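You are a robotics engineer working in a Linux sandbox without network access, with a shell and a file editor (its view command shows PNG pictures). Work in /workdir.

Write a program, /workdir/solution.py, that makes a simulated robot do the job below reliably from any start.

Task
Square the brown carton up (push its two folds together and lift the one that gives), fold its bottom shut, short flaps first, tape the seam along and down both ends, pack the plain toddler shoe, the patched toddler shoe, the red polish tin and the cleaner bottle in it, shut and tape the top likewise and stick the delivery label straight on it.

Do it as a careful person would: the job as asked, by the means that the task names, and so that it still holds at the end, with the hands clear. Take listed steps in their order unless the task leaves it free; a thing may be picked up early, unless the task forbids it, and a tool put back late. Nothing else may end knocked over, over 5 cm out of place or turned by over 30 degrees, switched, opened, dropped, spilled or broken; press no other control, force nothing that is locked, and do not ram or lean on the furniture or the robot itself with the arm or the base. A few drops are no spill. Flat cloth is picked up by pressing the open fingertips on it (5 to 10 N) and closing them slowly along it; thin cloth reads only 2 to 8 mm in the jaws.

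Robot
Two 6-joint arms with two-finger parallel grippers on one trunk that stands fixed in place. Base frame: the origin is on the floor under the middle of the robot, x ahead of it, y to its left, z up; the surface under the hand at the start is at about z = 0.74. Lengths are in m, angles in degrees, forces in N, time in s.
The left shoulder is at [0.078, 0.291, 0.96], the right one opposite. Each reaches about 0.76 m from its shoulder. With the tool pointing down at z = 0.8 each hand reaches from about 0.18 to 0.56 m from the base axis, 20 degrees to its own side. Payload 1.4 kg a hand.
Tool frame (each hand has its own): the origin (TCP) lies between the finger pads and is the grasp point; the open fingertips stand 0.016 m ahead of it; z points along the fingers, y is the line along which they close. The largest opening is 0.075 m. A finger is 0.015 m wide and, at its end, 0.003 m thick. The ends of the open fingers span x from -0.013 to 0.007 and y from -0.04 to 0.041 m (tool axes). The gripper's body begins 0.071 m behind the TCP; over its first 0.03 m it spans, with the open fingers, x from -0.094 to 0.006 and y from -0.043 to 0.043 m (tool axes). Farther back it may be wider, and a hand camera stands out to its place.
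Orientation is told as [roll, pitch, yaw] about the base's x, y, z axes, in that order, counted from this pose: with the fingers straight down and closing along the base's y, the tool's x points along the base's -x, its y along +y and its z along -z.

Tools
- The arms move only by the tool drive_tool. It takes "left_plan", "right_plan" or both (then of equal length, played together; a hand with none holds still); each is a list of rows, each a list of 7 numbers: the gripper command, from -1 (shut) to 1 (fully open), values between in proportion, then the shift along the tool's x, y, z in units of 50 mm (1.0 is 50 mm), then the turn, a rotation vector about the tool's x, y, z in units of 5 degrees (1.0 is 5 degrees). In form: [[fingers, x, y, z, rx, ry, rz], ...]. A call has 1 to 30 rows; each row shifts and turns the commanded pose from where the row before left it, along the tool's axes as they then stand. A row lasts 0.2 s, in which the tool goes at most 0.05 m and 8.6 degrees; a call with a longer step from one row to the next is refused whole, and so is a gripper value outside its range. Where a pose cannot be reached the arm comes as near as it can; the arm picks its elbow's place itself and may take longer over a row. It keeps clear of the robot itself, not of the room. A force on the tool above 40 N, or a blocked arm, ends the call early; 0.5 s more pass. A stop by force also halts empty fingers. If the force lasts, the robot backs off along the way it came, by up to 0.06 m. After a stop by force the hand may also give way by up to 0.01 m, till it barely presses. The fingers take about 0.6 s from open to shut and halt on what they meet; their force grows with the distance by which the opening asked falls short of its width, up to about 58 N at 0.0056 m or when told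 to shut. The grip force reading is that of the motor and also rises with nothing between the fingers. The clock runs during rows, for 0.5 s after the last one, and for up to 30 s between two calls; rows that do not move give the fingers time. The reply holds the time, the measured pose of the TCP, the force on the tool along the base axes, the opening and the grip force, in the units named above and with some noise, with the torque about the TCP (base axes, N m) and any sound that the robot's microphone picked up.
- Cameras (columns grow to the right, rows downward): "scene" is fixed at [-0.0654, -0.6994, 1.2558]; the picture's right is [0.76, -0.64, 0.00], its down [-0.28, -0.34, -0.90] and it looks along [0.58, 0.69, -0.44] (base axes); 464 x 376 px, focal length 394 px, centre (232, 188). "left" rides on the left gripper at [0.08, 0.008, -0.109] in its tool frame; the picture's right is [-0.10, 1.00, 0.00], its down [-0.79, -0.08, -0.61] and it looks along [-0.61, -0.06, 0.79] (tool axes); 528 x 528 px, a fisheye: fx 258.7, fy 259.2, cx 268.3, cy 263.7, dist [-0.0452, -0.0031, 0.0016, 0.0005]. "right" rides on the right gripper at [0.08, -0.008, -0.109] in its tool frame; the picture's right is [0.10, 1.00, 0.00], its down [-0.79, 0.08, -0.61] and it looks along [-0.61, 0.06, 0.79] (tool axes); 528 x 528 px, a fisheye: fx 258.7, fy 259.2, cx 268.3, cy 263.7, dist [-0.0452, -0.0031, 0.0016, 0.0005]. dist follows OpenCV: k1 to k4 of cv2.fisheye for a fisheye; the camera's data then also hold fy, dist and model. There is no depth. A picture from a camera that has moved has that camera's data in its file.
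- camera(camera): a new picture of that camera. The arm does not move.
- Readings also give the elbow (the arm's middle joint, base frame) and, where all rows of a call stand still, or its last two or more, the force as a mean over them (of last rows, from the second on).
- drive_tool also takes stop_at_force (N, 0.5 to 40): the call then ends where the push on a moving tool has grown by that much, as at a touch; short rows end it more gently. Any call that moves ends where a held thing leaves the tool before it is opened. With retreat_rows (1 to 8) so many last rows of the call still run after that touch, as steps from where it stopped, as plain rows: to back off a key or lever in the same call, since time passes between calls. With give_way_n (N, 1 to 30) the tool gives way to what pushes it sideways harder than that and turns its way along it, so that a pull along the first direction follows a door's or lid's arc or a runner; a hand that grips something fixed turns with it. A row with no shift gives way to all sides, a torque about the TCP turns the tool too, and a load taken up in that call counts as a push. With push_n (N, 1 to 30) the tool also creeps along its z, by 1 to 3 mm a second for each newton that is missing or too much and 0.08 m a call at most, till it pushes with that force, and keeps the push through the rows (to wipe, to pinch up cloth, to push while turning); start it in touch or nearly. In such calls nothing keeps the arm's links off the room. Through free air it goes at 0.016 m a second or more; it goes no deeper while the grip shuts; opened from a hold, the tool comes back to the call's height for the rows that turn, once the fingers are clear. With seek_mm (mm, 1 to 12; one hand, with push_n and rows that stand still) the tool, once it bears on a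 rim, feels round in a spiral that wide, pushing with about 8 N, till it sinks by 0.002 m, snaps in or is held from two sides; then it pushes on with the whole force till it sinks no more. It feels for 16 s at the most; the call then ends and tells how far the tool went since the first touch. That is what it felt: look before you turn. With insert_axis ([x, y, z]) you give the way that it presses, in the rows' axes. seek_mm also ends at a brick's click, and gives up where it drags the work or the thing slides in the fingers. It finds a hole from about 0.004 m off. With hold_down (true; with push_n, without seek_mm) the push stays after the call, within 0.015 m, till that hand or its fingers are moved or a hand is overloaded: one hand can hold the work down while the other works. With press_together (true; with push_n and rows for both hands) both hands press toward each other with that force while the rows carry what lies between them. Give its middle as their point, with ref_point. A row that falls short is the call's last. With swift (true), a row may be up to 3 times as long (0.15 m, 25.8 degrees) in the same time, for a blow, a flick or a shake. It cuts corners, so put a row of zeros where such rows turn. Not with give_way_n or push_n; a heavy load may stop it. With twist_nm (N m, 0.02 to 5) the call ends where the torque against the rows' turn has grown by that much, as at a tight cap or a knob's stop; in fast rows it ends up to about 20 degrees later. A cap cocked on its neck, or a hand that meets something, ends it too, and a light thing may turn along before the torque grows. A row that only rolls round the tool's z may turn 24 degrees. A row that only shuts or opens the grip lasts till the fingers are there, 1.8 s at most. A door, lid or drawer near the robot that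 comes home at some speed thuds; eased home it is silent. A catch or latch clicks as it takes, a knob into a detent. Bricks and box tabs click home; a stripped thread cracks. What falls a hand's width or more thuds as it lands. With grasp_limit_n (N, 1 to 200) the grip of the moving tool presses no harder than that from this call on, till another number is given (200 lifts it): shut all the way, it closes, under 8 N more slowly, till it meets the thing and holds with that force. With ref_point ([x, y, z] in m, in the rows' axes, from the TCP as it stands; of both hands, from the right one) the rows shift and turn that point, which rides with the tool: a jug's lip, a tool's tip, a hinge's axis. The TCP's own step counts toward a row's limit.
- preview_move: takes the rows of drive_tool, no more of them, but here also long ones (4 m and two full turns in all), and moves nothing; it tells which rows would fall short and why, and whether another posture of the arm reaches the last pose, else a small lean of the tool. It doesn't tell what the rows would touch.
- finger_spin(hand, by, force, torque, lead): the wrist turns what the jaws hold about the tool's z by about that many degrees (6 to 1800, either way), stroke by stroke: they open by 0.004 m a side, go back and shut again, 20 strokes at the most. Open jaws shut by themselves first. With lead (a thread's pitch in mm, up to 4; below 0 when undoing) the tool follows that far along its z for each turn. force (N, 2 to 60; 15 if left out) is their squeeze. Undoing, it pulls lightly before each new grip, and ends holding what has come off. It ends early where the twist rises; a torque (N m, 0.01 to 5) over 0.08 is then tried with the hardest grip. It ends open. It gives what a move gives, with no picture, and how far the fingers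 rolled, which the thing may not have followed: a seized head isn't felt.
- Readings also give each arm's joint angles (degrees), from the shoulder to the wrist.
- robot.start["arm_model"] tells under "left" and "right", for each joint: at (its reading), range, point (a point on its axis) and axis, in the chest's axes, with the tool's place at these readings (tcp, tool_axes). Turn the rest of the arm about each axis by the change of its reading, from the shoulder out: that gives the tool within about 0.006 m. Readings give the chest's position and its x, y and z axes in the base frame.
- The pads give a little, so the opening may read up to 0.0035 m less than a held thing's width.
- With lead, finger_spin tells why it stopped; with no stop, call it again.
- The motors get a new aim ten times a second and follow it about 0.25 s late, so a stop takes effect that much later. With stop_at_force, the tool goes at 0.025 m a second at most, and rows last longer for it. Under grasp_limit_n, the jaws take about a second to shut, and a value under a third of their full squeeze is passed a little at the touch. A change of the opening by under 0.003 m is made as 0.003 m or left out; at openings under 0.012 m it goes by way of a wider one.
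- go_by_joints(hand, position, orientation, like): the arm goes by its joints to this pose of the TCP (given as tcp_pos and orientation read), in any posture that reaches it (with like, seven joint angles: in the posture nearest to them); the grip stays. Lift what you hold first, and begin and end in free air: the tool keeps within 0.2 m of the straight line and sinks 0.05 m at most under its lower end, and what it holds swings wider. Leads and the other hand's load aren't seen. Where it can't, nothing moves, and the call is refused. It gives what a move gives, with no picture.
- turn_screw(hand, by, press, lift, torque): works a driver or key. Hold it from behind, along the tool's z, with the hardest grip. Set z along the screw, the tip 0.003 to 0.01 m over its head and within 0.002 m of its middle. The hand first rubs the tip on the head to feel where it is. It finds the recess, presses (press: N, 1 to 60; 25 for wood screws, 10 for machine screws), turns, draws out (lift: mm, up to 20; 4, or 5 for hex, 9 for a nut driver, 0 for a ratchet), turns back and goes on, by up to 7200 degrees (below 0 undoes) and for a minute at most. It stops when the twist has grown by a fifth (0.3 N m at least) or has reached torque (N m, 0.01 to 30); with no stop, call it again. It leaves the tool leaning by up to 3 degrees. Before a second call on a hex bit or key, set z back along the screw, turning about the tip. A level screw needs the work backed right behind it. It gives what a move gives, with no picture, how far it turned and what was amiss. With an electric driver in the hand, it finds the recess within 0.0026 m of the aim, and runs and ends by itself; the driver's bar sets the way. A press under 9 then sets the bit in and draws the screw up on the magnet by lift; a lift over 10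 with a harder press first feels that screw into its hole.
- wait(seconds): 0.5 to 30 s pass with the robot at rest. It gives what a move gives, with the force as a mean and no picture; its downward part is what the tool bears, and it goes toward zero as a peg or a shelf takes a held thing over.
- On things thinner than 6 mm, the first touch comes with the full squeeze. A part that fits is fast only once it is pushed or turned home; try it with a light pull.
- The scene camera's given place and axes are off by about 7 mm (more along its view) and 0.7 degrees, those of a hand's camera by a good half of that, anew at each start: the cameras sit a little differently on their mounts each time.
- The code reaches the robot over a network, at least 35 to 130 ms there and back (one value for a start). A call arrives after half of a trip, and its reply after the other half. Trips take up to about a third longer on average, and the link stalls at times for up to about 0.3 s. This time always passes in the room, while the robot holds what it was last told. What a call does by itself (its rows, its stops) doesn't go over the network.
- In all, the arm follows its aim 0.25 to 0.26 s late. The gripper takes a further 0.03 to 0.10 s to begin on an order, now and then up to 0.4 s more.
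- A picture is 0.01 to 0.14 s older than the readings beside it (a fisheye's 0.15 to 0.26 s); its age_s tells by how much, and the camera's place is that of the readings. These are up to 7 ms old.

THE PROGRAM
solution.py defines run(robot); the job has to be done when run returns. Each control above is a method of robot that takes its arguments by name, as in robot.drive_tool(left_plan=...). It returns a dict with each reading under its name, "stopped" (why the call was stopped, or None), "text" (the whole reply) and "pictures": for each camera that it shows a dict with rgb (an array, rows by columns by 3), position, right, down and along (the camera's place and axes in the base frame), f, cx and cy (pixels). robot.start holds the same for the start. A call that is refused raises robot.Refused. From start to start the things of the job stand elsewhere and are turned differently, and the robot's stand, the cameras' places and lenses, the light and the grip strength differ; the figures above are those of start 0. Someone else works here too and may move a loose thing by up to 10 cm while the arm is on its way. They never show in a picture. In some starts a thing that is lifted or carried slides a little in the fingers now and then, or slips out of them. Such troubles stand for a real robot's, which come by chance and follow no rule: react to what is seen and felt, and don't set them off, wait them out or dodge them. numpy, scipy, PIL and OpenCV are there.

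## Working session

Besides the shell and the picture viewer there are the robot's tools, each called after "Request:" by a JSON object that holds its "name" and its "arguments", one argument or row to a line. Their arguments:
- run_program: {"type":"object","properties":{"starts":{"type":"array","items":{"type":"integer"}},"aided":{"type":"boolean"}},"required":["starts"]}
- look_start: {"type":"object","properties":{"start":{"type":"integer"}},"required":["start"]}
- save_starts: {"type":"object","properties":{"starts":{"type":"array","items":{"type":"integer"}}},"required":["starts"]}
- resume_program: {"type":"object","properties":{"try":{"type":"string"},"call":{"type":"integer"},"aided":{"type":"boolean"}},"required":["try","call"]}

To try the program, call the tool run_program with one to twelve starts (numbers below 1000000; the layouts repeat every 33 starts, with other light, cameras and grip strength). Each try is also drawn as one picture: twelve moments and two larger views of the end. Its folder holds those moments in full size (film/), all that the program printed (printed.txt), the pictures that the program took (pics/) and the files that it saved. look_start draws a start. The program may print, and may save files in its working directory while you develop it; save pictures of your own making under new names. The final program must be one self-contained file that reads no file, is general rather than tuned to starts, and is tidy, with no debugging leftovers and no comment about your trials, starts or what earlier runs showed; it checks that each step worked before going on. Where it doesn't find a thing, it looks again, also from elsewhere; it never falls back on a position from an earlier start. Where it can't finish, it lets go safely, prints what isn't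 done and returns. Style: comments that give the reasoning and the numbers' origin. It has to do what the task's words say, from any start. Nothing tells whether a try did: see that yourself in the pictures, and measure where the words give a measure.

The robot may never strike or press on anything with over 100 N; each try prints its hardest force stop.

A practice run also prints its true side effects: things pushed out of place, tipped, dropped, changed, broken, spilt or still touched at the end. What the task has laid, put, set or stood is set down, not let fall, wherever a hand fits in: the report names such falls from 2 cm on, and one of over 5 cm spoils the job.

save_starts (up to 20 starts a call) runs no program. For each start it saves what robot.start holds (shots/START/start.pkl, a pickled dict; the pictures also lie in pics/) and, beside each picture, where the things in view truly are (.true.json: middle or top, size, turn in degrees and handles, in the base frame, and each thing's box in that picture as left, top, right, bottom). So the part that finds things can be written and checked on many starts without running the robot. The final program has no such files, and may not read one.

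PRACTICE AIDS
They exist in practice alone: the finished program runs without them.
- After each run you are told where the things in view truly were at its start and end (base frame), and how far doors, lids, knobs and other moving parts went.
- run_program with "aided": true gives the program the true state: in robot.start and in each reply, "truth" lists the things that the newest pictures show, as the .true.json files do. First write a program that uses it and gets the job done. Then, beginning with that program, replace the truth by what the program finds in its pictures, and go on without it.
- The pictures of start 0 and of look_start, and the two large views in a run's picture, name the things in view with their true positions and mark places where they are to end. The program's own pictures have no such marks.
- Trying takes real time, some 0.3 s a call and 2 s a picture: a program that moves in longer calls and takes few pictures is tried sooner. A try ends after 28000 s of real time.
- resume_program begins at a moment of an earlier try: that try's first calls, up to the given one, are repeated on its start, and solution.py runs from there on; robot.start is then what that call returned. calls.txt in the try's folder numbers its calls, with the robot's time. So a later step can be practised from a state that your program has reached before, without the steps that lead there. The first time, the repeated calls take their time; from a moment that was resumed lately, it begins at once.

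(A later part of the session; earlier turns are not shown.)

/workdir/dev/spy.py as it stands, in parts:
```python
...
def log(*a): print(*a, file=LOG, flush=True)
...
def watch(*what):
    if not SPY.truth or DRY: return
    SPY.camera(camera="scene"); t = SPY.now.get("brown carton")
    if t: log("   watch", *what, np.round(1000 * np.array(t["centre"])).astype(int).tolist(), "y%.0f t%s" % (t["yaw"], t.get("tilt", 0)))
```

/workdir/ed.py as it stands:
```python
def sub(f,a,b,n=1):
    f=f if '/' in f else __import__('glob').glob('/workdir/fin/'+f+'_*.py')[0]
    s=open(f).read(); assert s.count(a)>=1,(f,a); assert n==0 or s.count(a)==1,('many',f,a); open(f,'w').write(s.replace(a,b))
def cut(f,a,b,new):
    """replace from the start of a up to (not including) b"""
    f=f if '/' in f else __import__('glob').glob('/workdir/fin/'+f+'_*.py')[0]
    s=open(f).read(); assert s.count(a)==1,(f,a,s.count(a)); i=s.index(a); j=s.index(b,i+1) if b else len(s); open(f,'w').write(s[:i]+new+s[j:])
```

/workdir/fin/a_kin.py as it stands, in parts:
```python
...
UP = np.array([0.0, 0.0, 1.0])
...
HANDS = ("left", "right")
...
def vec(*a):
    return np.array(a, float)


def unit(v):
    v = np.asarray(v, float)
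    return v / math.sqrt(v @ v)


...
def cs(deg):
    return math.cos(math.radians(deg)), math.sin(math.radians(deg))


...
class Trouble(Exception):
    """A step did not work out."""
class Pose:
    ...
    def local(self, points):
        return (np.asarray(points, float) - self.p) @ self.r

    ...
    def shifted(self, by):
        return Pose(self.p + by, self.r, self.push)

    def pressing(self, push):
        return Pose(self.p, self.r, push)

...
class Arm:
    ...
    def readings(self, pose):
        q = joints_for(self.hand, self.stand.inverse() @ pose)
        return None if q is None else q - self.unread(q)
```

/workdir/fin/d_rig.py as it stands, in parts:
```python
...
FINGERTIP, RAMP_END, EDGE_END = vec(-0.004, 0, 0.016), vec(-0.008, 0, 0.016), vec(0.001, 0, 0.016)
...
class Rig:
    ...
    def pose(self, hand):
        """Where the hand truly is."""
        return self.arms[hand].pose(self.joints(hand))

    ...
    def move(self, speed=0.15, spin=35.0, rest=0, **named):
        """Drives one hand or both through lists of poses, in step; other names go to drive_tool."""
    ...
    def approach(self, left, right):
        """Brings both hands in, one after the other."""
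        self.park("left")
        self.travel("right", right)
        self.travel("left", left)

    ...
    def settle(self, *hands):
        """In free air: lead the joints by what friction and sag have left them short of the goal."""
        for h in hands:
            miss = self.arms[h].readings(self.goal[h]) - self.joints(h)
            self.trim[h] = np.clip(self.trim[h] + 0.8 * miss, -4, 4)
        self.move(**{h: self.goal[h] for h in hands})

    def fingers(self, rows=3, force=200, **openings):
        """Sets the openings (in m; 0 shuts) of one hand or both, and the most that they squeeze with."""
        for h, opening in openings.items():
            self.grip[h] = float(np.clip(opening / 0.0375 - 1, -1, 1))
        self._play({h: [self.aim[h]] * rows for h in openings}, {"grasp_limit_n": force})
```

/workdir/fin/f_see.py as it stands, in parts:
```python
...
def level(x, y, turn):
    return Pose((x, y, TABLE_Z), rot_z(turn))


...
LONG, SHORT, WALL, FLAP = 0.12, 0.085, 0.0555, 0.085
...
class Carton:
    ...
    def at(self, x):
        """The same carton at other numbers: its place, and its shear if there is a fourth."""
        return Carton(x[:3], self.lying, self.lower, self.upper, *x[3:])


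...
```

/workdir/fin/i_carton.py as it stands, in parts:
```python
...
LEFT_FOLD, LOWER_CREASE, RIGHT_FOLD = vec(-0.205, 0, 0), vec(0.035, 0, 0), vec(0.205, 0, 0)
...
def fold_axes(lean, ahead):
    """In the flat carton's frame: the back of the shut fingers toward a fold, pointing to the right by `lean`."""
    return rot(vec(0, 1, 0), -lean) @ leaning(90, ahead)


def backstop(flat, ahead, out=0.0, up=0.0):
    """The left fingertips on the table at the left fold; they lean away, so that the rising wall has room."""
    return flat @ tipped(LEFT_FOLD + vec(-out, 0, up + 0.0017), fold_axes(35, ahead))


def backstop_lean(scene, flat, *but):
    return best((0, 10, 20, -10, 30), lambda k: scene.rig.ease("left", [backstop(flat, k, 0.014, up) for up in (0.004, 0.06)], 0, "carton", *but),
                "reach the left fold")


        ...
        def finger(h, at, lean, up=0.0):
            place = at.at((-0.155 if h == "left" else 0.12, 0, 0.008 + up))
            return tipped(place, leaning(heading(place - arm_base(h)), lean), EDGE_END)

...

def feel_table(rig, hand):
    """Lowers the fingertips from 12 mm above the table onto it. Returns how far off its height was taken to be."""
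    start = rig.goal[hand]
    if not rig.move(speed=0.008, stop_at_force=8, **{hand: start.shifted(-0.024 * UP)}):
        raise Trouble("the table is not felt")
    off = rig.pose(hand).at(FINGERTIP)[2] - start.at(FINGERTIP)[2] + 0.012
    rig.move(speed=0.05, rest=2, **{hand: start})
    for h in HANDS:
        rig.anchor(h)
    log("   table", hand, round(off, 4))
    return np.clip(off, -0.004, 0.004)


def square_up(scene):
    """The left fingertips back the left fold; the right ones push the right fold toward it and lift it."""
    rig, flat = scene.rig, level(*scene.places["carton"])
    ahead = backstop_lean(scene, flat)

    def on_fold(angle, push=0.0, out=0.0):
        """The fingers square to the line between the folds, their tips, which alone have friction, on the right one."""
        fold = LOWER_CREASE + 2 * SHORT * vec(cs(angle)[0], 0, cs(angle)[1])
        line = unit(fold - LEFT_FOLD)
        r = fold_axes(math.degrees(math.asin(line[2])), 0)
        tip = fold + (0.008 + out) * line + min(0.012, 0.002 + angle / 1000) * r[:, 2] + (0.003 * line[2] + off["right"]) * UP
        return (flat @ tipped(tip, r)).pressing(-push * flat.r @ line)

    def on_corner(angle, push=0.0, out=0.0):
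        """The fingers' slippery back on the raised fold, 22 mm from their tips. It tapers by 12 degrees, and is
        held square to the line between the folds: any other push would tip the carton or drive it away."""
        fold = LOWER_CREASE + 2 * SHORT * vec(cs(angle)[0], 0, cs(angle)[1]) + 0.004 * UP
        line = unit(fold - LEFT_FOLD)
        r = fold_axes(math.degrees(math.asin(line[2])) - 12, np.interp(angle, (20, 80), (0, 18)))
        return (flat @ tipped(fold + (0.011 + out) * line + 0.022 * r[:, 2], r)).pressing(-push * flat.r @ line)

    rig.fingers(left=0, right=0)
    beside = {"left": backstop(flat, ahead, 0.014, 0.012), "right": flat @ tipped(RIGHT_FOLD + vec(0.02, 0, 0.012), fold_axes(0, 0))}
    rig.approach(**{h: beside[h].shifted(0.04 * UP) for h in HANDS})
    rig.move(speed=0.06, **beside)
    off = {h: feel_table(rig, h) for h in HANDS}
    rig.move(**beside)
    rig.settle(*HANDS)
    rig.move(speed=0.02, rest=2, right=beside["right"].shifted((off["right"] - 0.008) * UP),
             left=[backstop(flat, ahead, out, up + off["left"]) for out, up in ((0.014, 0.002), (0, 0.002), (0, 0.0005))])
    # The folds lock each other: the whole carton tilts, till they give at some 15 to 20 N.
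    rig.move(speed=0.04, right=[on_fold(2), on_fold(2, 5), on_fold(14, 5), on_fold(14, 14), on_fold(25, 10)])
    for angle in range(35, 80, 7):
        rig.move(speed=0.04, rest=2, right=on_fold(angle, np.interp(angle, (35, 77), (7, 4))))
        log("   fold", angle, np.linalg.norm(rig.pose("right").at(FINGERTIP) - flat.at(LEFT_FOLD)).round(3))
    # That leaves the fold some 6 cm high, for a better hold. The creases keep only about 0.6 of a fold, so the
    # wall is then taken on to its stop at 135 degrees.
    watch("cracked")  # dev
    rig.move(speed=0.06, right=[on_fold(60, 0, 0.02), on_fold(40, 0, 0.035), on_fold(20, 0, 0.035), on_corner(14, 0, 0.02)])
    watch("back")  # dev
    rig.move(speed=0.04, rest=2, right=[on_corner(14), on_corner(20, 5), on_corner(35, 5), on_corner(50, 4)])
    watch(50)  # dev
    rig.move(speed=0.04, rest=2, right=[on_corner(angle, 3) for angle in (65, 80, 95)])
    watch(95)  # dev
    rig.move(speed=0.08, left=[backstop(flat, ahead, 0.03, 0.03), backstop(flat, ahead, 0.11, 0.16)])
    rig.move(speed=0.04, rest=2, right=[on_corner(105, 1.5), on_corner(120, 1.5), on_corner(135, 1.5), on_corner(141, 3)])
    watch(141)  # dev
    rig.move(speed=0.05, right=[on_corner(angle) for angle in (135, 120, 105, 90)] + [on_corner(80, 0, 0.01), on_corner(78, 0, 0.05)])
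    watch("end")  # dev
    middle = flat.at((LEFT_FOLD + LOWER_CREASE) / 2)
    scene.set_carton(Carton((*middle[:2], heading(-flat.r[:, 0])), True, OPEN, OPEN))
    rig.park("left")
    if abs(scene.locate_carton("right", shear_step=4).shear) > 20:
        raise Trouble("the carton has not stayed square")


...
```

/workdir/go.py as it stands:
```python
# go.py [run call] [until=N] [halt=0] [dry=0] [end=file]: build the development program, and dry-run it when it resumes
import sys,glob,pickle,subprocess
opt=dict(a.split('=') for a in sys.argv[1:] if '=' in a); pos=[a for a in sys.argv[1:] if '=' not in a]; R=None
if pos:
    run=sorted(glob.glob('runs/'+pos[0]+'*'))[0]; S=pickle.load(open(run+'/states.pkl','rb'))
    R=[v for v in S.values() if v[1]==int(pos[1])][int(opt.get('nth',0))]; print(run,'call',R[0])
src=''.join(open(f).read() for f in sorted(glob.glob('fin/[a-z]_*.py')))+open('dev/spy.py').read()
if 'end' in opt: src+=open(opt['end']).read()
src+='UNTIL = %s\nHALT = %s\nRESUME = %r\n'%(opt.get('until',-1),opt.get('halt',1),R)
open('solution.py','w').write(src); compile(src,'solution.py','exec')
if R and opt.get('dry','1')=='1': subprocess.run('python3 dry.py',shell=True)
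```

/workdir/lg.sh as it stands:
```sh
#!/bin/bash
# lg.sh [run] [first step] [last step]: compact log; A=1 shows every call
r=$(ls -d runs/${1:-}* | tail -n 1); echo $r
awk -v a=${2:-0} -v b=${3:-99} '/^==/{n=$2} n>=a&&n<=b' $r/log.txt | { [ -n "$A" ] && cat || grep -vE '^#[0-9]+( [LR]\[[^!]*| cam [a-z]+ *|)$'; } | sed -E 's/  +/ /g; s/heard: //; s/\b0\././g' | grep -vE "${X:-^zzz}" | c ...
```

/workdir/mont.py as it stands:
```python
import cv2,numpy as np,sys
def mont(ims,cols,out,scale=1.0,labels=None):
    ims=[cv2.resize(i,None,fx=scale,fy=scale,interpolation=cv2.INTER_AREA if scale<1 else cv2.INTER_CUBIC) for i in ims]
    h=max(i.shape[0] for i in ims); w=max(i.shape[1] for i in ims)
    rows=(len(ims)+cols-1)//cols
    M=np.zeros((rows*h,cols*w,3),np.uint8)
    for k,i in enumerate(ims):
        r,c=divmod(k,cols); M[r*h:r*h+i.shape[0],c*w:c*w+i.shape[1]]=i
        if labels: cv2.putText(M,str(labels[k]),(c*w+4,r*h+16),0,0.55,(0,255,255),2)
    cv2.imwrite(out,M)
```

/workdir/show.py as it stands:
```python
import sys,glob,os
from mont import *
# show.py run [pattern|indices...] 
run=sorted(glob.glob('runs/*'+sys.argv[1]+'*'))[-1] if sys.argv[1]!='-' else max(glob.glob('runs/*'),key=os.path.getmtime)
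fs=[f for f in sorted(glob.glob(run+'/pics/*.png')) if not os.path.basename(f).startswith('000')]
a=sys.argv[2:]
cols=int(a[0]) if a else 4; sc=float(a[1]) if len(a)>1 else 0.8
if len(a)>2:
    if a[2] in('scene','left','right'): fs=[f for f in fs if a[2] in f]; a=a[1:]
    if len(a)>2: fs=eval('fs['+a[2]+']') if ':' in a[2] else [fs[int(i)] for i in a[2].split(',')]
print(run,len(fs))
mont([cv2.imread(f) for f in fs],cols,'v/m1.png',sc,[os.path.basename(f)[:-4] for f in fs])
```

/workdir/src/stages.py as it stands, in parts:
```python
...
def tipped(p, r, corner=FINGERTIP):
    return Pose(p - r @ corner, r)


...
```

Request:
{"name": "resume_program", "arguments": {
  "try": "071_start7",
  "call": 88,
  "aided": true
}}

```text
start 7: the program ran to its end; ended at 223 s after 45 calls; force stops 0; side effects: none; picture: runs/073_start7/film.png
truly, at the start (base frame, m): brown carton middle [0.341, -0.132, 0.742], turned -103.0 degrees; plain toddler shoe middle [0.297, 0.27, 0.761], turned -32.0 degrees; brown carton inside top [0.292, -0.122, 0.828], turned -103.0 degrees; patched toddler shoe middle [0.231, 0.091, 0.761], turned 64.0 degrees; red polish tin middle [0.563, 0.111, 0.752], turned 117.0 degrees; cleaner bottle middle [0.456, 0.102, 0.784], turned -172.0 degrees; delivery label middle [0.43, 0.252, 0.815], turned -107.0 degrees; brown carton left bottom flap middle [0.256, -0.077, 0.749], turned to 0.0 degrees (shut 90.0, open 0.0); brown carton front bottom flap middle [0.244, -0.111, 0.742], turned to 0.0 degrees (shut 90.0, open 0.0); brown carton left wall middle [0.348, -0.098, 0.749], turned to 2.0 degrees (shut 90.0, open 0.0); label feeder middle [0.455, 0.245, 0.777], turned -107.0 degrees; brown carton left top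 flap middle [0.441, -0.119, 0.749], turned to 0.0 degrees (shut 90.0, open 0.0); brown carton front top flap middle [0.437, -0.154, 0.742], turned to 0.0 degrees (shut 90.0, open 0.0); brown carton back bottom flap middle [0.207, -0.276, 0.752], turned to 0.0 degrees (shut 90.0, open 0.0); brown carton back wall middle [0.304, -0.298, 0.752], turned to 178.0 degrees (shut 90.0, open 0.0); brown carton right bottom flap middle [0.203, -0.312, 0.745], turned to -0.0 degrees (shut 90.0, open 0.0)
truly, at the end (base frame, m): brown carton middle [0.431, -0.199, 0.742], turned -91.0 degrees; plain toddler shoe middle [0.297, 0.27, 0.761], turned -32.0 degrees; brown carton inside top [0.382, -0.198, 0.828], turned -91.0 degrees; patched toddler shoe middle [0.231, 0.091, 0.761], turned 64.0 degrees; red polish tin middle [0.563, 0.111, 0.752], turned 117.0 degrees; cleaner bottle middle [0.456, 0.102, 0.784], turned -172.0 degrees; delivery label middle [0.43, 0.252, 0.815], turned -107.0 degrees; brown carton back bottom flap middle [0.329, -0.367, 0.751], turned to 0.3 degrees (shut 90.0, open 0.0); brown carton back wall middle [0.427, -0.369, 0.752], turned to 178.0 degrees (shut 90.0, open 0.0); brown carton right bottom flap middle [0.332, -0.402, 0.745], turned to 0.0 degrees (shut 90.0, open 0.0); brown carton right wall middle [0.427, -0.404, 0.745], turned to 2.0 degrees (shut 90.0, open 0.0); brown carton front bottom flap middle [0.333, -0.197, 0.742], turned to 0.0 degrees (shut 90.0, open 0.0); brown carton back top flap middle [0.526, -0.371, 0.751], turned to 0.3 degrees (shut 90.0, open 0.0); brown carton left bottom flap middle [0.337, -0.162, 0.748], turned to 0.3 degrees (shut 90.0, open 0.0); brown carton left wall middle [0.432, -0.164, 0.749], turned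 to 2.0 degrees (shut 90.0, open 0.0); brown carton right top flap middle [0.522, -0.406, 0.745], turned to 0.0 degrees (shut 90.0, open 0.0)
truly, parts that move: brown carton left bottom flap turns from 90 (shut) to 0 (open) degrees: 0 at the start, 0 to 0.3 on the way, 0.3 at the end; brown carton front bottom flap turns from 90 (shut) to 0 (open) degrees: 0 at the start, 0 to 0 on the way, 0 at the end; brown carton left wall turns from 90 (shut) to 0 (open) degrees: 2 at the start, 2 to 2.1 on the way, 2 at the end; brown carton left top flap turns from 90 (shut) to 0 (open) degrees: 0 at the start, 0 to 0.3 on the way, 0.3 at the end; brown carton front top flap turns from 90 (shut) to 0 (open) degrees: 0 at the start, 0 to 0 on the way, 0 at the end; brown carton back bottom flap turns from 90 (shut) to 0 (open) degrees: 0 at the start, 0 to 0.3 on the way, 0.3 at the end; brown carton back wall turns from 90 (shut) to 0 (open) degrees: 178 at the start, 177.9 to 178 on the way, 178 at the end; brown carton right bottom flap turns from 90 (shut) to 0 (open) degrees: -0 at the start, -0 to -0 on the way, 0 at the end
Trying to square the carton up: the carton has not stayed square
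```

```bash
cd /workdir && A=1 W=200 ./lg.sh 073 4 5 | tail -n +7; python3 show.py 073 4 0.6 scene
```

```text
#92 L[434,-59,771] F[0,1,2] o0 e[0,-1,1] R[421,-508,773] F[0,0,2] o0 e[-1,0,2]
#93 L[433,-58,758] F[-1,0,0] o0 e[0,1,11] !stopped in row 11 (left hand): the force on the tool changed by as much as was asked; the commanded pose now lies on the row's line, as far along as t
#94 L[433,-58,766] F[4,-3,-2] o0 e[0,1,-4]
#95
#96
 table left -.0007
#97 R[420,-509,758] F[0,0,2] o0 e[0,-1,8] !stopped in row 14 (right hand): the force on the tool changed by as much as was asked; the commanded pose now lies on the row's line, as far along as 
#98 R[420,-508,770] F[0,-1,-2] o0 e[0,0,-3]
#99
#100
 table right -.0036
#101 L[434,-58,768] F[-3,1,-1] o0 e[0,0,-3] R[421,-508,771] F[-2,0,-1] o0 e[-1,0,-1]
#102 L[434,-58,770] F[5,-3,-2] o0 e[0,1,-2] R[422,-508,772] F[-2,0,-2] o0 e[0,-1,0]
#103 L[433,-74,762] F[-4,2,2] o0 e[0,0,2] R[421,-508,762] F[-3,2,1] o0 e[-1,-1,1]
#104 R[423,-475,818] F[-2,-7,0] o0 e[4,-23,2]
#105 R[425,-469,847] F[3,-10,2] o0 e[3,-23,5]
 fold 35 .404
#106 R[427,-463,864] F[1,-10,2] o0 e[4,-28,6]
 fold 42 .404
#107 R[428,-454,886] F[-2,-14,3] o0 e[3,-32,13]
 fold 49 .403
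#108 R[429,-445,904] F[2,-16,4] o0 e[3,-39,18]
 fold 56 .402
#109 R[429,-434,922] F[-1,-19,6] o0 e[1,-44,25]
 fold 63 .4
#110 R[428,-423,938] F[3,-22,10] o0 e[-1,-51,32]
 fold 70 .398
#111 R[429,-409,954] F[-1,-24,12] o0 e[-1,-56,42]
 fold 77 .395
#112 cam scene 
 watch cracked [432, -170, 799] y-91 t29
#113 R[422,-513,789] F[-5,3,0] o0 e[0,-1,2]
#114 cam scene 
 watch back [431, -199, 742] y-91 t0
#115 R[422,-428,873] F[4,-1,0] o0 e[-1,0,0]
#116 cam scene 
 watch 50 [431, -199, 742] y-91 t0
#117 R[432,-310,916] F[-1,-1,1] o0 e[1,0,0]
#118 cam scene 
 watch 95 [431, -199, 742] y-91 t0
#119 L[436,43,915] F[0,-1,-3] o0 e[1,3,-3]
#120 R[435,-192,855] F[-3,-2,0] o0 e[-2,-2,0]
#121 cam scene 
 watch 141 [431, -199, 742] y-91 t0
#122 R[427,-409,938] F[0,0,-1] o0 e[-1,-1,-1]
#123 cam scene 
 watch end [431, -199, 742] y-91 t0
#124 L[371,350,1177] F[2,0,4] o0 e[4,-4,-1]
#125 R[296,-233,982] F[4,1,2] o0 e[-2,-2,-1]
#127 cam right 
#128 R[365,-326,983] F[-4,1,-1] o0 e[-1,-2,1]
#130 cam right 
 carton .434 -.288 89 off 5 -4 -0 q0.69
TROUBLE the carton has not stayed square | square_up
#131 cam scene 
#132 cam left 
#133 cam right 
runs/073_start7 7
```

View /workdir/v/m1.png

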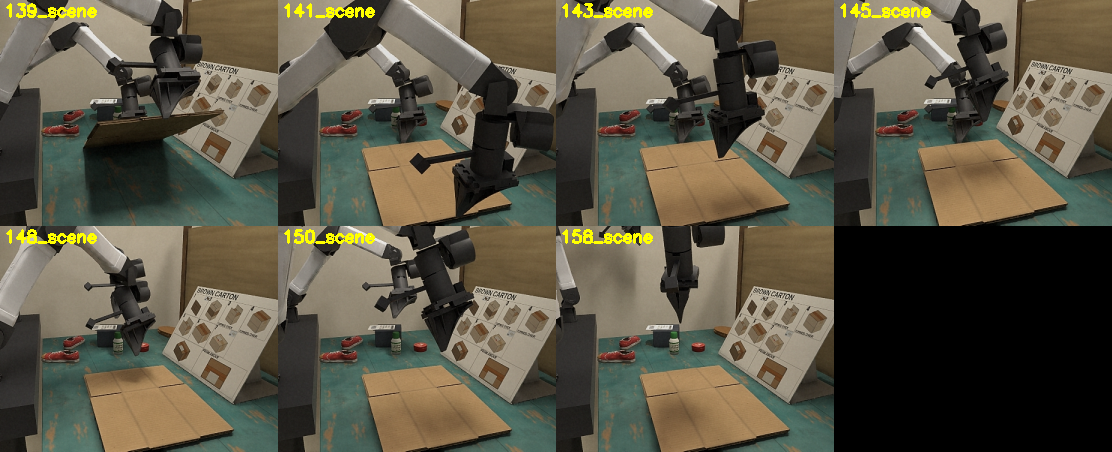

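```bash
cd /workdir
cat > dev/x_crack.py <<'EOF'
def dev_end(scene):
    rig, flat = scene.rig, level(*scene.places["carton"])
    ahead = backstop_lean(scene, flat)
    def tip(z, tilt, push=0.0, out=0.0, lam=25):
        line = vec(cs(tilt)[0], 0, cs(tilt)[1])
        place = LEFT_FOLD + (0.41 + out) * line + (z + off["right"]) * UP
        r = fold_axes(-lam, 0)
        edge = FINGERTIP + vec(0, -0.003 * np.sign(r[0, 1]), 0)
        return (flat @ tipped(place, r, edge)).pressing(-push * flat.r @ line)
    def stop(push): return backstop(flat, ahead, 0, 0.0005 + off["left"]).pressing(push * flat.r[:, 0])
    rig.fingers(left=0, right=0)
    beside = {"left": backstop(flat, ahead, 0.014, 0.012), "right": flat @ tipped(RIGHT_FOLD + vec(0.02, 0, 0.0133), fold_axes(-25, 0))}
    rig.approach(**{h: beside[h].shifted(0.04 * UP) for h in HANDS})
    rig.move(speed=0.06, **beside)
    off = {h: feel_table(rig, h) for h in HANDS}
    rig.move(**beside)
    rig.settle(*HANDS)
    rig.move(speed=0.02, rest=2, left=[backstop(flat, ahead, out, up + off["left"]) for out, up in ((0.014, 0.002), (0, 0.002), (0, 0.0005))])
    for z in (0.0115, 0.0085, 0.013, 0.007, 0.010):
        log("  Z", z)
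        rig.move(speed=0.03, rest=1, right=[tip(z + 0.005, 0, 0, 0.015), tip(z, 0, 0, 0.012)])
        rig.move(speed=0.02, rest=1, right=[tip(z, 0), tip(z, 0, 4)], left=[stop(0), stop(4)])
        log("   tip", np.round(1000 * flat.local(rig.pose("right").at(FINGERTIP)), 1), np.round(1000 * flat.local(rig.pose("left").at(FINGERTIP)), 1))
        rig.move(speed=0.03, rest=1, right=tip(z, 4.5, 4))
        for push in (4, 7, 10, 14, 19):
            rig.move(speed=0.03, rest=1, right=tip(z, 4.5, push), left=stop(push))
            watch(push, round(1000 * np.linalg.norm(rig.pose("right").at(FINGERTIP) - rig.pose("left").at(FINGERTIP)), 1), "w", SPY.now.get("right wall", SPY.now.get("left wall"))["now"])
            if SPY.now.get("right wall", SPY.now.get("left wall"))["now"] > 6: break
        rig.move(speed=0.03, rest=1, right=[tip(z, 4.5, 4), tip(z, 0, 4), tip(z, 0), tip(z, 0, 0, 0.015)], left=[stop(4), stop(4), stop(0)])
EOF
python3 go.py 071 4 until=4 end=dev/x_crack.py | tail -5
```

```text
resume dry to step 4 0s over  near {} 
runs/071_start7 call 88
```

Request:
{"name": "resume_program", "arguments": {
  "try": "071_start7",
  "call": 88,
  "aided": true
}}

```text
start 7: the program ran to its end; ended at 251 s after 83 calls; force stops 0; side effects: none; picture: runs/074_start7/film.png
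truly, at the start (base frame, m): brown carton middle [0.341, -0.132, 0.742], turned -103.0 degrees; plain toddler shoe middle [0.297, 0.27, 0.761], turned -32.0 degrees; brown carton inside top [0.292, -0.122, 0.828], turned -103.0 degrees; patched toddler shoe middle [0.231, 0.091, 0.761], turned 64.0 degrees; red polish tin middle [0.563, 0.111, 0.752], turned 117.0 degrees; cleaner bottle middle [0.456, 0.102, 0.784], turned -172.0 degrees; delivery label middle [0.43, 0.252, 0.815], turned -107.0 degrees; brown carton left bottom flap middle [0.256, -0.077, 0.749], turned to 0.0 degrees (shut 90.0, open 0.0); brown carton front bottom flap middle [0.244, -0.111, 0.742], turned to 0.0 degrees (shut 90.0, open 0.0); brown carton left wall middle [0.348, -0.098, 0.749], turned to 2.0 degrees (shut 90.0, open 0.0); label feeder middle [0.455, 0.245, 0.777], turned -107.0 degrees; brown carton left top flap middle [0.441, -0.119, 0.749], turned to 0.0 degrees (shut 90.0, open 0.0); brown carton front top flap middle [0.437, -0.154, 0.742], turned to 0.0 degrees (shut 90.0, open 0.0); brown carton back bottom flap middle [0.207, -0.276, 0.752], turned to 0.0 degrees (shut 90.0, open 0.0); brown carton back wall middle [0.304, -0.298, 0.752], turned to 178.0 degrees (shut 90.0, open 0.0); brown carton right bottom flap middle [0.203, -0.312, 0.745], turned to -0.0 degrees (shut 90.0, open 0.0)
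truly, at the end (base frame, m): brown carton middle [0.438, -0.201, 0.742], turned -92.0 degrees; plain toddler shoe middle [0.297, 0.27, 0.761], turned -32.0 degrees; brown carton inside top [0.389, -0.199, 0.828], turned -92.0 degrees; patched toddler shoe middle [0.231, 0.091, 0.761], turned 64.0 degrees; red polish tin middle [0.563, 0.111, 0.752], turned 117.0 degrees; cleaner bottle middle [0.456, 0.102, 0.784], turned -172.0 degrees; delivery label middle [0.43, 0.252, 0.815], turned -107.0 degrees; brown carton left wall middle [0.439, -0.166, 0.749], turned to 2.0 degrees (shut 90.0, open 0.0); brown carton right wall middle [0.432, -0.406, 0.745], turned to 2.0 degrees (shut 90.0, open 0.0); red tape gun middle [0.356, -0.64, 0.769], turned 10.0 degrees; brown carton left bottom flap middle [0.345, -0.163, 0.749], turned to 0.1 degrees (shut 90.0, open 0.0); brown carton right bottom flap middle [0.337, -0.403, 0.745], turned to 0.2 degrees (shut 90.0, open 0.0); brown carton left top flap middle [0.534, -0.169, 0.748], turned to 0.2 degrees (shut 90.0, open 0.0); brown carton back wall middle [0.433, -0.371, 0.752], turned to 178.0 degrees (shut 90.0, open 0.0); brown carton front bottom flap middle [0.34, -0.198, 0.742], turned to 0.1 degrees (shut 90.0, open 0.0); brown carton front top flap middle [0.537, -0.204, 0.742], turned to 0.0 degrees (shut 90.0, open 0.0)
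truly, parts that move: brown carton left bottom flap turns from 90 (shut) to 0 (open) degrees: 0 at the start, 0 to 0.1 on the way, 0.1 at the end; brown carton front bottom flap turns from 90 (shut) to 0 (open) degrees: 0 at the start, 0 to 0.1 on the way, 0.1 at the end; brown carton left wall turns from 90 (shut) to 0 (open) degrees: 2 at the start, 2 to 15.7 on the way, 2 at the end; brown carton left top flap turns from 90 (shut) to 0 (open) degrees: 0 at the start, 0 to 0.2 on the way, 0.2 at the end; brown carton front top flap turns from 90 (shut) to 0 (open) degrees: 0 at the start, 0 to 0 on the way, 0 at the end; brown carton back bottom flap turns from 90 (shut) to 0 (open) degrees: 0 at the start, 0 to 0.2 on the way, 0.2 at the end; brown carton back wall turns from 90 (shut) to 0 (open) degrees: 178 at the start, 164.3 to 178 on the way, 178 at the end; brown carton right bottom flap turns from 90 (shut) to 0 (open) degrees: -0 at the start, -0 to 0.2 on the way, 0.2 at the end
```

```bash
cd /workdir && W=150 X="stopped" ./lg.sh
```

```text
runs/074_start7
== 4 square the carton up call 88 t145 cpu0
 best reach the left fold 0 1
 table left -.0009
 table right -.0015
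 Z .0115
 tip [204.4 -.9 11.7] [-201.3 .6 4.2]
 watch 4 405.7 w 2.0 [434, -201, 751] y-92 t4
 watch 7 381.6 w 2.0 [434, -207, 742] y-92 t0
 watch 10 364.9 w 2.0 [434, -207, 742] y-92 t0
 watch 14 344.6 w 2.0 [434, -207, 742] y-92 t0
 watch 19 318.3 w 2.0 [434, -207, 742] y-92 t0
 Z .0085
 tip [204. -2.1 6.4] [-201.4 -.3 4.4]
 watch 4 405.2 w 2.0 [435, -201, 751] y-92 t4
 watch 7 404.0 w 2.0 [436, -201, 751] y-92 t4
 watch 10 402.1 w 2.0 [435, -201, 752] y-92 t5
#128 cam scene lew=6
 watch 14 399.5 w 5.7 [437, -202, 749] y-92 t3
#130 cam scene lew=14
 watch 19 394.2 w 14.4 [436, -203, 742] y-92 t0
 Z .013
 tip [196.4 -3. 15.7] [-196.9 1.8 6.8]
 watch 4 394.3 w 2.0 [436, -206, 744] y-92 t1
 watch 7 380.7 w 2.0 [437, -212, 746] y-92 t2
 watch 10 364.7 w 2.0 [437, -215, 742] y-92 t0
 watch 14 345.5 w 2.0 [437, -215, 742] y-92 t0
 watch 19 322.6 w 2.0 [437, -215, 742] y-92 t0
 Z .007
 tip [204.4 -2.7 6.5] [-201.5 -.6 4.3]
 watch 4 406.0 w 2.0 [436, -201, 751] y-92 t4
 watch 7 404.2 w 2.0 [437, -201, 751] y-92 t5
 watch 10 402.5 w 2.0 [437, -201, 752] y-93 t4
#156 cam scene lew=7
 watch 14 399.1 w 7.2 [437, -202, 747] y-93 t3
 Z .01
 tip [204.9 -2.2 10.1] [-200.7 .3 3.9]
 watch 4 405.6 w 2.0 [438, -201, 751] y-92 t4
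 watch 7 404.1 w 2.0 [438, -202, 751] y-92 t4
 watch 10 401.8 w 2.0 [439, -202, 752] y-92 t5
#168 cam scene lew=6
 watch 14 399.5 w 5.9 [439, -202, 749] y-92 t4
#170 cam scene lew=16
 watch 19 393.9 w 15.7 [438, -203, 742] y-93 t0
```

```bash
cd /workdir
python3 - <<'EOF'
from ed import *
cut('i','def square_up','    middle = flat.at','''def square_up(scene):
    """The left fingertips back the left fold; the right ones push the right fold toward it and lift it."""
    rig, flat = scene.rig, level(*scene.places["carton"])
    ahead = backstop_lean(scene, flat)

    def fold(angle):
        """The right fold's outer corner when the walls stand at an angle, and the line to it from the left fold."""
        place = LOWER_CREASE + 2 * SHORT * vec(cs(angle)[0], 0, cs(angle)[1]) + 0.004 * vec(cs(angle)[1], 0, 1 - cs(angle)[0])
        return place, unit(place - LEFT_FOLD)

    def on_edge(angle, push=0.0, out=0.0):
        """The fingertips, which alone have friction, on the fold's lower layer: on the upper one they have no lever."""
        place, line = fold(angle)
        r = fold_axes(np.interp(angle, (50, 75), (-25, -10)), 0)
        edge = FINGERTIP - vec(0, 0.003 * np.sign(r[0, 1]), 0)
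        return (flat @ tipped(place + out * line + off["right"] * UP, r, edge)).pressing(-push * flat.r @ line)

    def on_corner(angle, push=0.0, out=0.0):
        """The fingers' slippery back on the raised fold, 22 mm from their tips. It tapers by 12 degrees, and is
        held square to the line between the folds: any other push would tip the carton or drive it away."""
        place, line = fold(angle)
        r = fold_axes(math.degrees(math.asin(line[2])) - 12, np.interp(angle, (20, 80), (0, 18)))
        return (flat @ tipped(place + (0.008 + out) * line + 0.02 * r[:, 2], r)).pressing(-push * flat.r @ line)

    def behind(push=0.0, out=0.0, up=0.0005):
        return backstop(flat, ahead, out, up + off["left"]).pressing(push * flat.r[:, 0])

    def squeeze(finger, *steps):
        rig.move(speed=0.035, rest=3, right=[finger(*step) for step in steps], left=[behind(push) for _, push in steps])
        watch(steps[-1], round(np.linalg.norm(rig.pose("right").at(FINGERTIP) - rig.pose("left").at(FINGERTIP)), 3))  # dev
        return np.linalg.norm(rig.pose("right").at(FINGERTIP) - rig.pose("left").at(FINGERTIP))

    rig.fingers(left=0, right=0)
    beside = {"left": backstop(flat, ahead, 0.014, 0.012), "right": flat @ tipped(RIGHT_FOLD + vec(0.02, 0, 0.0133), fold_axes(-25, 0))}
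    rig.approach(**{h: beside[h].shifted(0.04 * UP) for h in HANDS})
    rig.move(speed=0.06, **beside)
    off = {h: feel_table(rig, h) for h in HANDS}
    rig.move(**beside)
    rig.settle(*HANDS)
    rig.move(speed=0.02, rest=1, right=on_edge(2, 0, 0.014), left=behind(0, 0.014, 0.002))
    rig.move(speed=0.02, right=on_edge(2), left=[behind(0, 0, 0.002), behind()])
    # Once the carton is off the table, its weight no longer holds it flat, and the folds give at about 12 N.
    squeeze(on_edge, (2, 5), (12, 5), (14, 18))
    squeeze(on_edge, (25, 14), (40, 8), (55, 5), (72, 3))
    # That leaves the fold some 5 cm high, for a better hold. The creases keep only about 0.6 of a fold, so the
    # wall is then taken on to its stop at 135 degrees.
    rig.move(speed=0.05, left=behind(), right=[on_edge(65), on_edge(50, 0, 0.01), on_edge(35, 0, 0.03), on_edge(20, 0, 0.035), on_corner(11, 0, 0.025)])
    watch("back")  # dev
    squeeze(on_corner, (11, 0), (20, 6), (35, 5), (50, 4), (65, 3), (80, 3), (95, 2))
    rig.move(speed=0.08, left=[behind(0, 0.03, 0.03), behind(0, 0.11, 0.16)])
    rig.move(speed=0.04, rest=2, right=[on_corner(105, 1.5), on_corner(120, 1.5), on_corner(135, 1.5), on_corner(141, 3)])
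    watch(141)  # dev
    rig.move(speed=0.05, right=[on_corner(angle) for angle in (135, 120, 105, 90)] + [on_corner(80, 0, 0.01), on_corner(78, 0, 0.05)])
    watch("end")  # dev
''')
EOF
python3 go.py 071 4 until=7 | tail -5
```

```text
resume dry to step 7 3s over 4r:4.3 near {} 
runs/071_start7 call 88
```

Request:
{"name": "resume_program", "arguments": {
  "try": "071_start7",
  "call": 88,
  "aided": true
}}

```text
start 7: the program ran to its end; ended at 218 s after 40 calls; force stops 0; side effects: none; picture: runs/075_start7/film.png
truly, at the start (base frame, m): brown carton middle [0.341, -0.132, 0.742], turned -103.0 degrees; plain toddler shoe middle [0.297, 0.27, 0.761], turned -32.0 degrees; brown carton inside top [0.292, -0.122, 0.828], turned -103.0 degrees; patched toddler shoe middle [0.231, 0.091, 0.761], turned 64.0 degrees; red polish tin middle [0.563, 0.111, 0.752], turned 117.0 degrees; cleaner bottle middle [0.456, 0.102, 0.784], turned -172.0 degrees; delivery label middle [0.43, 0.252, 0.815], turned -107.0 degrees; brown carton left bottom flap middle [0.256, -0.077, 0.749], turned to 0.0 degrees (shut 90.0, open 0.0); brown carton front bottom flap middle [0.244, -0.111, 0.742], turned to 0.0 degrees (shut 90.0, open 0.0); brown carton left wall middle [0.348, -0.098, 0.749], turned to 2.0 degrees (shut 90.0, open 0.0); label feeder middle [0.455, 0.245, 0.777], turned -107.0 degrees; brown carton left top flap middle [0.441, -0.119, 0.749], turned to 0.0 degrees (shut 90.0, open 0.0); brown carton front top flap middle [0.437, -0.154, 0.742], turned to 0.0 degrees (shut 90.0, open 0.0); brown carton back bottom flap middle [0.207, -0.276, 0.752], turned to 0.0 degrees (shut 90.0, open 0.0); brown carton back wall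 middle [0.304, -0.298, 0.752], turned to 178.0 degrees (shut 90.0, open 0.0); brown carton right bottom flap middle [0.203, -0.312, 0.745], turned to -0.0 degrees (shut 90.0, open 0.0)
truly, at the end (base frame, m): brown carton middle [0.435, -0.215, 0.742], turned -93.0 degrees; plain toddler shoe middle [0.297, 0.27, 0.761], turned -32.0 degrees; brown carton inside top [0.385, -0.213, 0.828], turned -93.0 degrees; patched toddler shoe middle [0.231, 0.091, 0.761], turned 64.0 degrees; red polish tin middle [0.563, 0.111, 0.752], turned 117.0 degrees; cleaner bottle middle [0.456, 0.102, 0.784], turned -172.0 degrees; delivery label middle [0.43, 0.252, 0.815], turned -107.0 degrees; brown carton back bottom flap middle [0.328, -0.381, 0.752], turned to 0.0 degrees (shut 90.0, open 0.0); brown carton back wall middle [0.427, -0.385, 0.752], turned to 178.0 degrees (shut 90.0, open 0.0); brown carton right wall middle [0.426, -0.42, 0.745], turned to 2.0 degrees (shut 90.0, open 0.0); brown carton front bottom flap middle [0.336, -0.211, 0.742], turned to -0.0 degrees (shut 90.0, open 0.0); brown carton left bottom flap middle [0.342, -0.176, 0.749], turned to 0.0 degrees (shut 90.0, open 0.0); brown carton left wall middle [0.437, -0.18, 0.749], turned to 2.0 degrees (shut 90.0, open 0.0); brown carton back top flap middle [0.526, -0.39, 0.752], turned to 0.0 degrees (shut 90.0, open 0.0); brown carton right top flap middle [0.52, -0.425, 0.745], turned to 0.0 degrees (shut 90.0, open 0.0); brown carton front top flap middle [0.534, -0.22, 0.742], turned to 0.0 degrees (shut 90.0, open 0.0)
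truly, parts that move: brown carton left bottom flap turns from 90 (shut) to 0 (open) degrees: 0 at the start, 0 to 0 on the way, 0 at the end; brown carton front bottom flap turns from 90 (shut) to 0 (open) degrees: 0 at the start, 0 to 0 on the way, -0 at the end; brown carton left wall turns from 90 (shut) to 0 (open) degrees: 2 at the start, 2 to 2 on the way, 2 at the end; brown carton left top flap turns from 90 (shut) to 0 (open) degrees: 0 at the start, 0 to 0 on the way, 0 at the end; brown carton front top flap turns from 90 (shut) to 0 (open) degrees: 0 at the start, 0 to 0 on the way, 0 at the end; brown carton back bottom flap turns from 90 (shut) to 0 (open) degrees: 0 at the start, 0 to 0 on the way, 0 at the end; brown carton back wall turns from 90 (shut) to 0 (open) degrees: 178 at the start, 178 to 178 on the way, 178 at the end; brown carton right bottom flap turns from 90 (shut) to 0 (open) degrees: -0 at the start, -0 to -0 on the way, 0 at the end
Trying to square the carton up: the carton has not stayed square
```

```bash
cd /workdir && W=170 X="stopped in" ./lg.sh
```

```text
runs/075_start7
== 4 square the carton up call 88 t145 cpu0
 best reach the left fold 0 1
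 table left -.0008
 table right .0064
 watch (14, 18) .324 [435, -215, 742] y-93 t0
 watch (72, 3) .326 [435, -215, 742] y-93 t0
 watch back [435, -215, 742] y-93 t0
 watch (95, 2) .279 [435, -215, 742] y-93 t0
 watch 141 [435, -215, 742] y-93 t0
 watch end [435, -215, 742] y-93 t0
 carton .436 -.301 88 off 5 -1 1 q0.71
TROUBLE the carton has not stayed square | square_up
```

```bash
cd /workdir
python3 - <<'EOF'
from ed import *
cut('i','def feel_table','def square_up','''def feel_table(rig, hand):
    """Tells the slanting fingertips, 12 mm above the table, to go 4 mm into it: some 15 N. Returns by how much its
    height was misjudged. A stop on force would not do, for the joints' friction sets that off in free air."""
    start = rig.goal[hand]
    rig.move(speed=0.012, rest=1, **{hand: start.shifted(-0.016 * UP)})
    off = rig.pose(hand).at(FINGERTIP)[2] - start.at(FINGERTIP)[2] + 0.012
    rig.move(speed=0.05, rest=1, **{hand: start})
    log("   table", hand, round(off, 4))
    return np.clip(off, -0.003, 0.003)


''')
sub('i','''    rig.move(speed=0.06, **beside)
    off = {h: feel_table(rig, h) for h in HANDS}
    rig.move(**beside)
    rig.settle(*HANDS)
''','''    rig.move(speed=0.06, **beside)
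    rig.settle(*HANDS)
    off = {h: feel_table(rig, h) for h in HANDS}
''')
sub('i','''    squeeze(on_edge, (2, 5), (12, 5), (14, 18))
    squeeze(on_edge, (25, 14), (40, 8), (55, 5), (72, 3))
''','''    if squeeze(on_edge, (2, 5), (12, 5)) < 0.395:
        raise Trouble("the fingertips have slipped off a fold")
    squeeze(on_edge, (14, 18))
    if squeeze(on_edge, (25, 14), (40, 8), (55, 5), (72, 3)) > 0.36:
        raise Trouble("the folds do not give")
''')
sub('i','place + out * line + off["right"] * UP, r, edge','place + out * line + (0.0008 + off["right"]) * UP, r, edge')
EOF
python3 go.py 071 4 until=7 dry=0 | tail -5
```

```text
runs/071_start7 call 88
```

Request:
{"name": "resume_program", "arguments": {
  "try": "071_start7",
  "call": 88,
  "aided": true
}}

```text
start 7: the program ran to its end; ended at 177 s after 20 calls; force stops 0; side effects: parcel is still touched; parcel right is still touched; parcel left is still touched; picture: runs/076_start7/film.png
truly, at the start (base frame, m): brown carton middle [0.341, -0.132, 0.742], turned -103.0 degrees; plain toddler shoe middle [0.297, 0.27, 0.761], turned -32.0 degrees; brown carton inside top [0.292, -0.122, 0.828], turned -103.0 degrees; patched toddler shoe middle [0.231, 0.091, 0.761], turned 64.0 degrees; red polish tin middle [0.563, 0.111, 0.752], turned 117.0 degrees; cleaner bottle middle [0.456, 0.102, 0.784], turned -172.0 degrees; delivery label middle [0.43, 0.252, 0.815], turned -107.0 degrees; brown carton left bottom flap middle [0.256, -0.077, 0.749], turned to 0.0 degrees (shut 90.0, open 0.0); brown carton front bottom flap middle [0.244, -0.111, 0.742], turned to 0.0 degrees (shut 90.0, open 0.0); brown carton left wall middle [0.348, -0.098, 0.749], turned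 to 2.0 degrees (shut 90.0, open 0.0); label feeder middle [0.455, 0.245, 0.777], turned -107.0 degrees; brown carton left top flap middle [0.441, -0.119, 0.749], turned to 0.0 degrees (shut 90.0, open 0.0); brown carton front top flap middle [0.437, -0.154, 0.742], turned to 0.0 degrees (shut 90.0, open 0.0); brown carton back bottom flap middle [0.207, -0.276, 0.752], turned to 0.0 degrees (shut 90.0, open 0.0); brown carton back wall middle [0.304, -0.298, 0.752], turned to 178.0 degrees (shut 90.0, open 0.0); brown carton right bottom flap middle [0.203, -0.312, 0.745], turned to -0.0 degrees (shut 90.0, open 0.0)
truly, at the end (base frame, m): brown carton middle [0.438, -0.184, 0.789], turned -89.0 degrees; plain toddler shoe middle [0.297, 0.27, 0.761], turned -32.0 degrees; brown carton inside top [0.388, -0.15, 0.869], turned -89.0 degrees; patched toddler shoe middle [0.231, 0.091, 0.761], turned 64.0 degrees; red polish tin middle [0.563, 0.111, 0.752], turned 117.0 degrees; cleaner bottle middle [0.456, 0.102, 0.784], turned -172.0 degrees; delivery label middle [0.43, 0.252, 0.815], turned -107.0 degrees; brown carton left wall middle [0.437, -0.149, 0.782], turned to 2.0 degrees (shut 90.0, open 0.0); brown carton right wall middle [0.44, -0.371, 0.873], turned to 2.0 degrees (shut 90.0, open 0.0); brown carton back wall middle [0.44, -0.336, 0.866], turned to 178.0 degrees (shut 90.0, open 0.0); brown carton right bottom flap middle [0.345, -0.372, 0.873], turned to -0.0 degrees (shut 90.0, open 0.0); brown carton left bottom flap middle [0.343, -0.15, 0.782], turned to 0.0 degrees (shut 90.0, open 0.0); brown carton left top flap middle [0.532, -0.147, 0.782], turned to 0.0 degrees (shut 90.0, open 0.0); brown carton right top flap middle [0.535, -0.369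, 0.873], turned to -0.0 degrees (shut 90.0, open 0.0); brown carton back bottom flap middle [0.341, -0.337, 0.866], turned to 0.0 degrees (shut 90.0, open 0.0); brown carton front bottom flap middle [0.339, -0.185, 0.789], turned to 0.0 degrees (shut 90.0, open 0.0)
truly, parts that move: brown carton left bottom flap turns from 90 (shut) to 0 (open) degrees: 0 at the start, 0 to 0 on the way, 0 at the end; brown carton front bottom flap turns from 90 (shut) to 0 (open) degrees: 0 at the start, 0 to 0 on the way, 0 at the end; brown carton left wall turns from 90 (shut) to 0 (open) degrees: 2 at the start, 2 to 2 on the way, 2 at the end; brown carton left top flap turns from 90 (shut) to 0 (open) degrees: 0 at the start, 0 to 0 on the way, 0 at the end; brown carton front top flap turns from 90 (shut) to 0 (open) degrees: 0 at the start, 0 to 0 on the way, 0 at the end; brown carton back bottom flap turns from 90 (shut) to 0 (open) degrees: 0 at the start, 0 to 0 on the way, 0 at the end; brown carton back wall turns from 90 (shut) to 0 (open) degrees: 178 at the start, 178 to 178 on the way, 178 at the end; brown carton right bottom flap turns from 90 (shut) to 0 (open) degrees: -0 at the start, -0 to -0 on the way, -0 at the end
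Trying to square the carton up: the folds do not give
```

```bash
cd /workdir && A=1 W=150 X="stopped in" ./lg.sh "" 4 4; W=170 ./lg.sh "" 5 7
```

```text
runs/076_start7
== 4 square the carton up call 88 t145 cpu0
 best reach the left fold 0 1
#89 L[367,355,1177] F[1,0,3] o0 e[0,1,-1] R[270,-286,1026] F[1,0,-1] o0 e[-2,1,-3]
#90 R[419,-516,811] F[-7,6,0] o0 e[-2,-3,-1]
#91 L[435,-57,809] F[-7,3,1] o0 e[1,1,-1]
#92 L[434,-58,771] F[-2,1,1] o0 e[0,0,1] R[419,-515,772] F[-1,0,1] o0 e[-2,-1,1]
#93 L[434,-59,770] F[0,0,2] o0 e[0,0,0] R[420,-513,771] F[2,-1,1] o0 e[-2,-1,0]
#94 L[433,-60,756] F[-1,1,4] o0 e[-1,-1,3]
#95 L[433,-60,768] F[1,-1,-2] o0 e[-1,-1,-2]
 table left -.0019
#96 R[421,-513,757] F[6,-5,5] o0 e[-1,-1,2]
#97 R[421,-513,768] F[0,-1,-3] o0 e[-1,0,-3]
 table right -.0024
#98 L[433,-60,759] F[-4,3,1] o0 e[-1,-1,1] R[422,-511,762] F[0,1,2] o0 e[0,-2,1]
#99 L[432,-73,757] F[-6,5,2] o0 e[-1,0,1] R[419,-496,758] F[0,0,0] o0 e[-3,0,-2]
#100 L[433,-76,758] F[-5,7,1] o0 e[-2,7,-5] R[422,-491,789] F[4,-8,-1] o0 e[2,-12,-6]
#101 cam scene 
 watch (12, 5) .405 [433, -200, 751] y-91 t4
#102 L[432,-79,759] F[1,16,3] o0 e[-6,31,-22] R[421,-486,799] F[2,-18,0] o0 e[7,-43,-21]
#103 cam scene 
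 watch (14, 18) .397 [432, -200, 753] y-91 t6
#104 L[434,-69,758] F[1,8,5] o0 e[-1,10,-2] R[438,-439,920] F[2,-23,9] o0 e[12,-66,0]
#105 cam scene 
 watch (72, 3) .399 [438, -184, 789] y-89 t23
TROUBLE the folds do not give | square_up
#106 cam scene 
#107 cam left 
#108 cam right 
runs/076_start7
```

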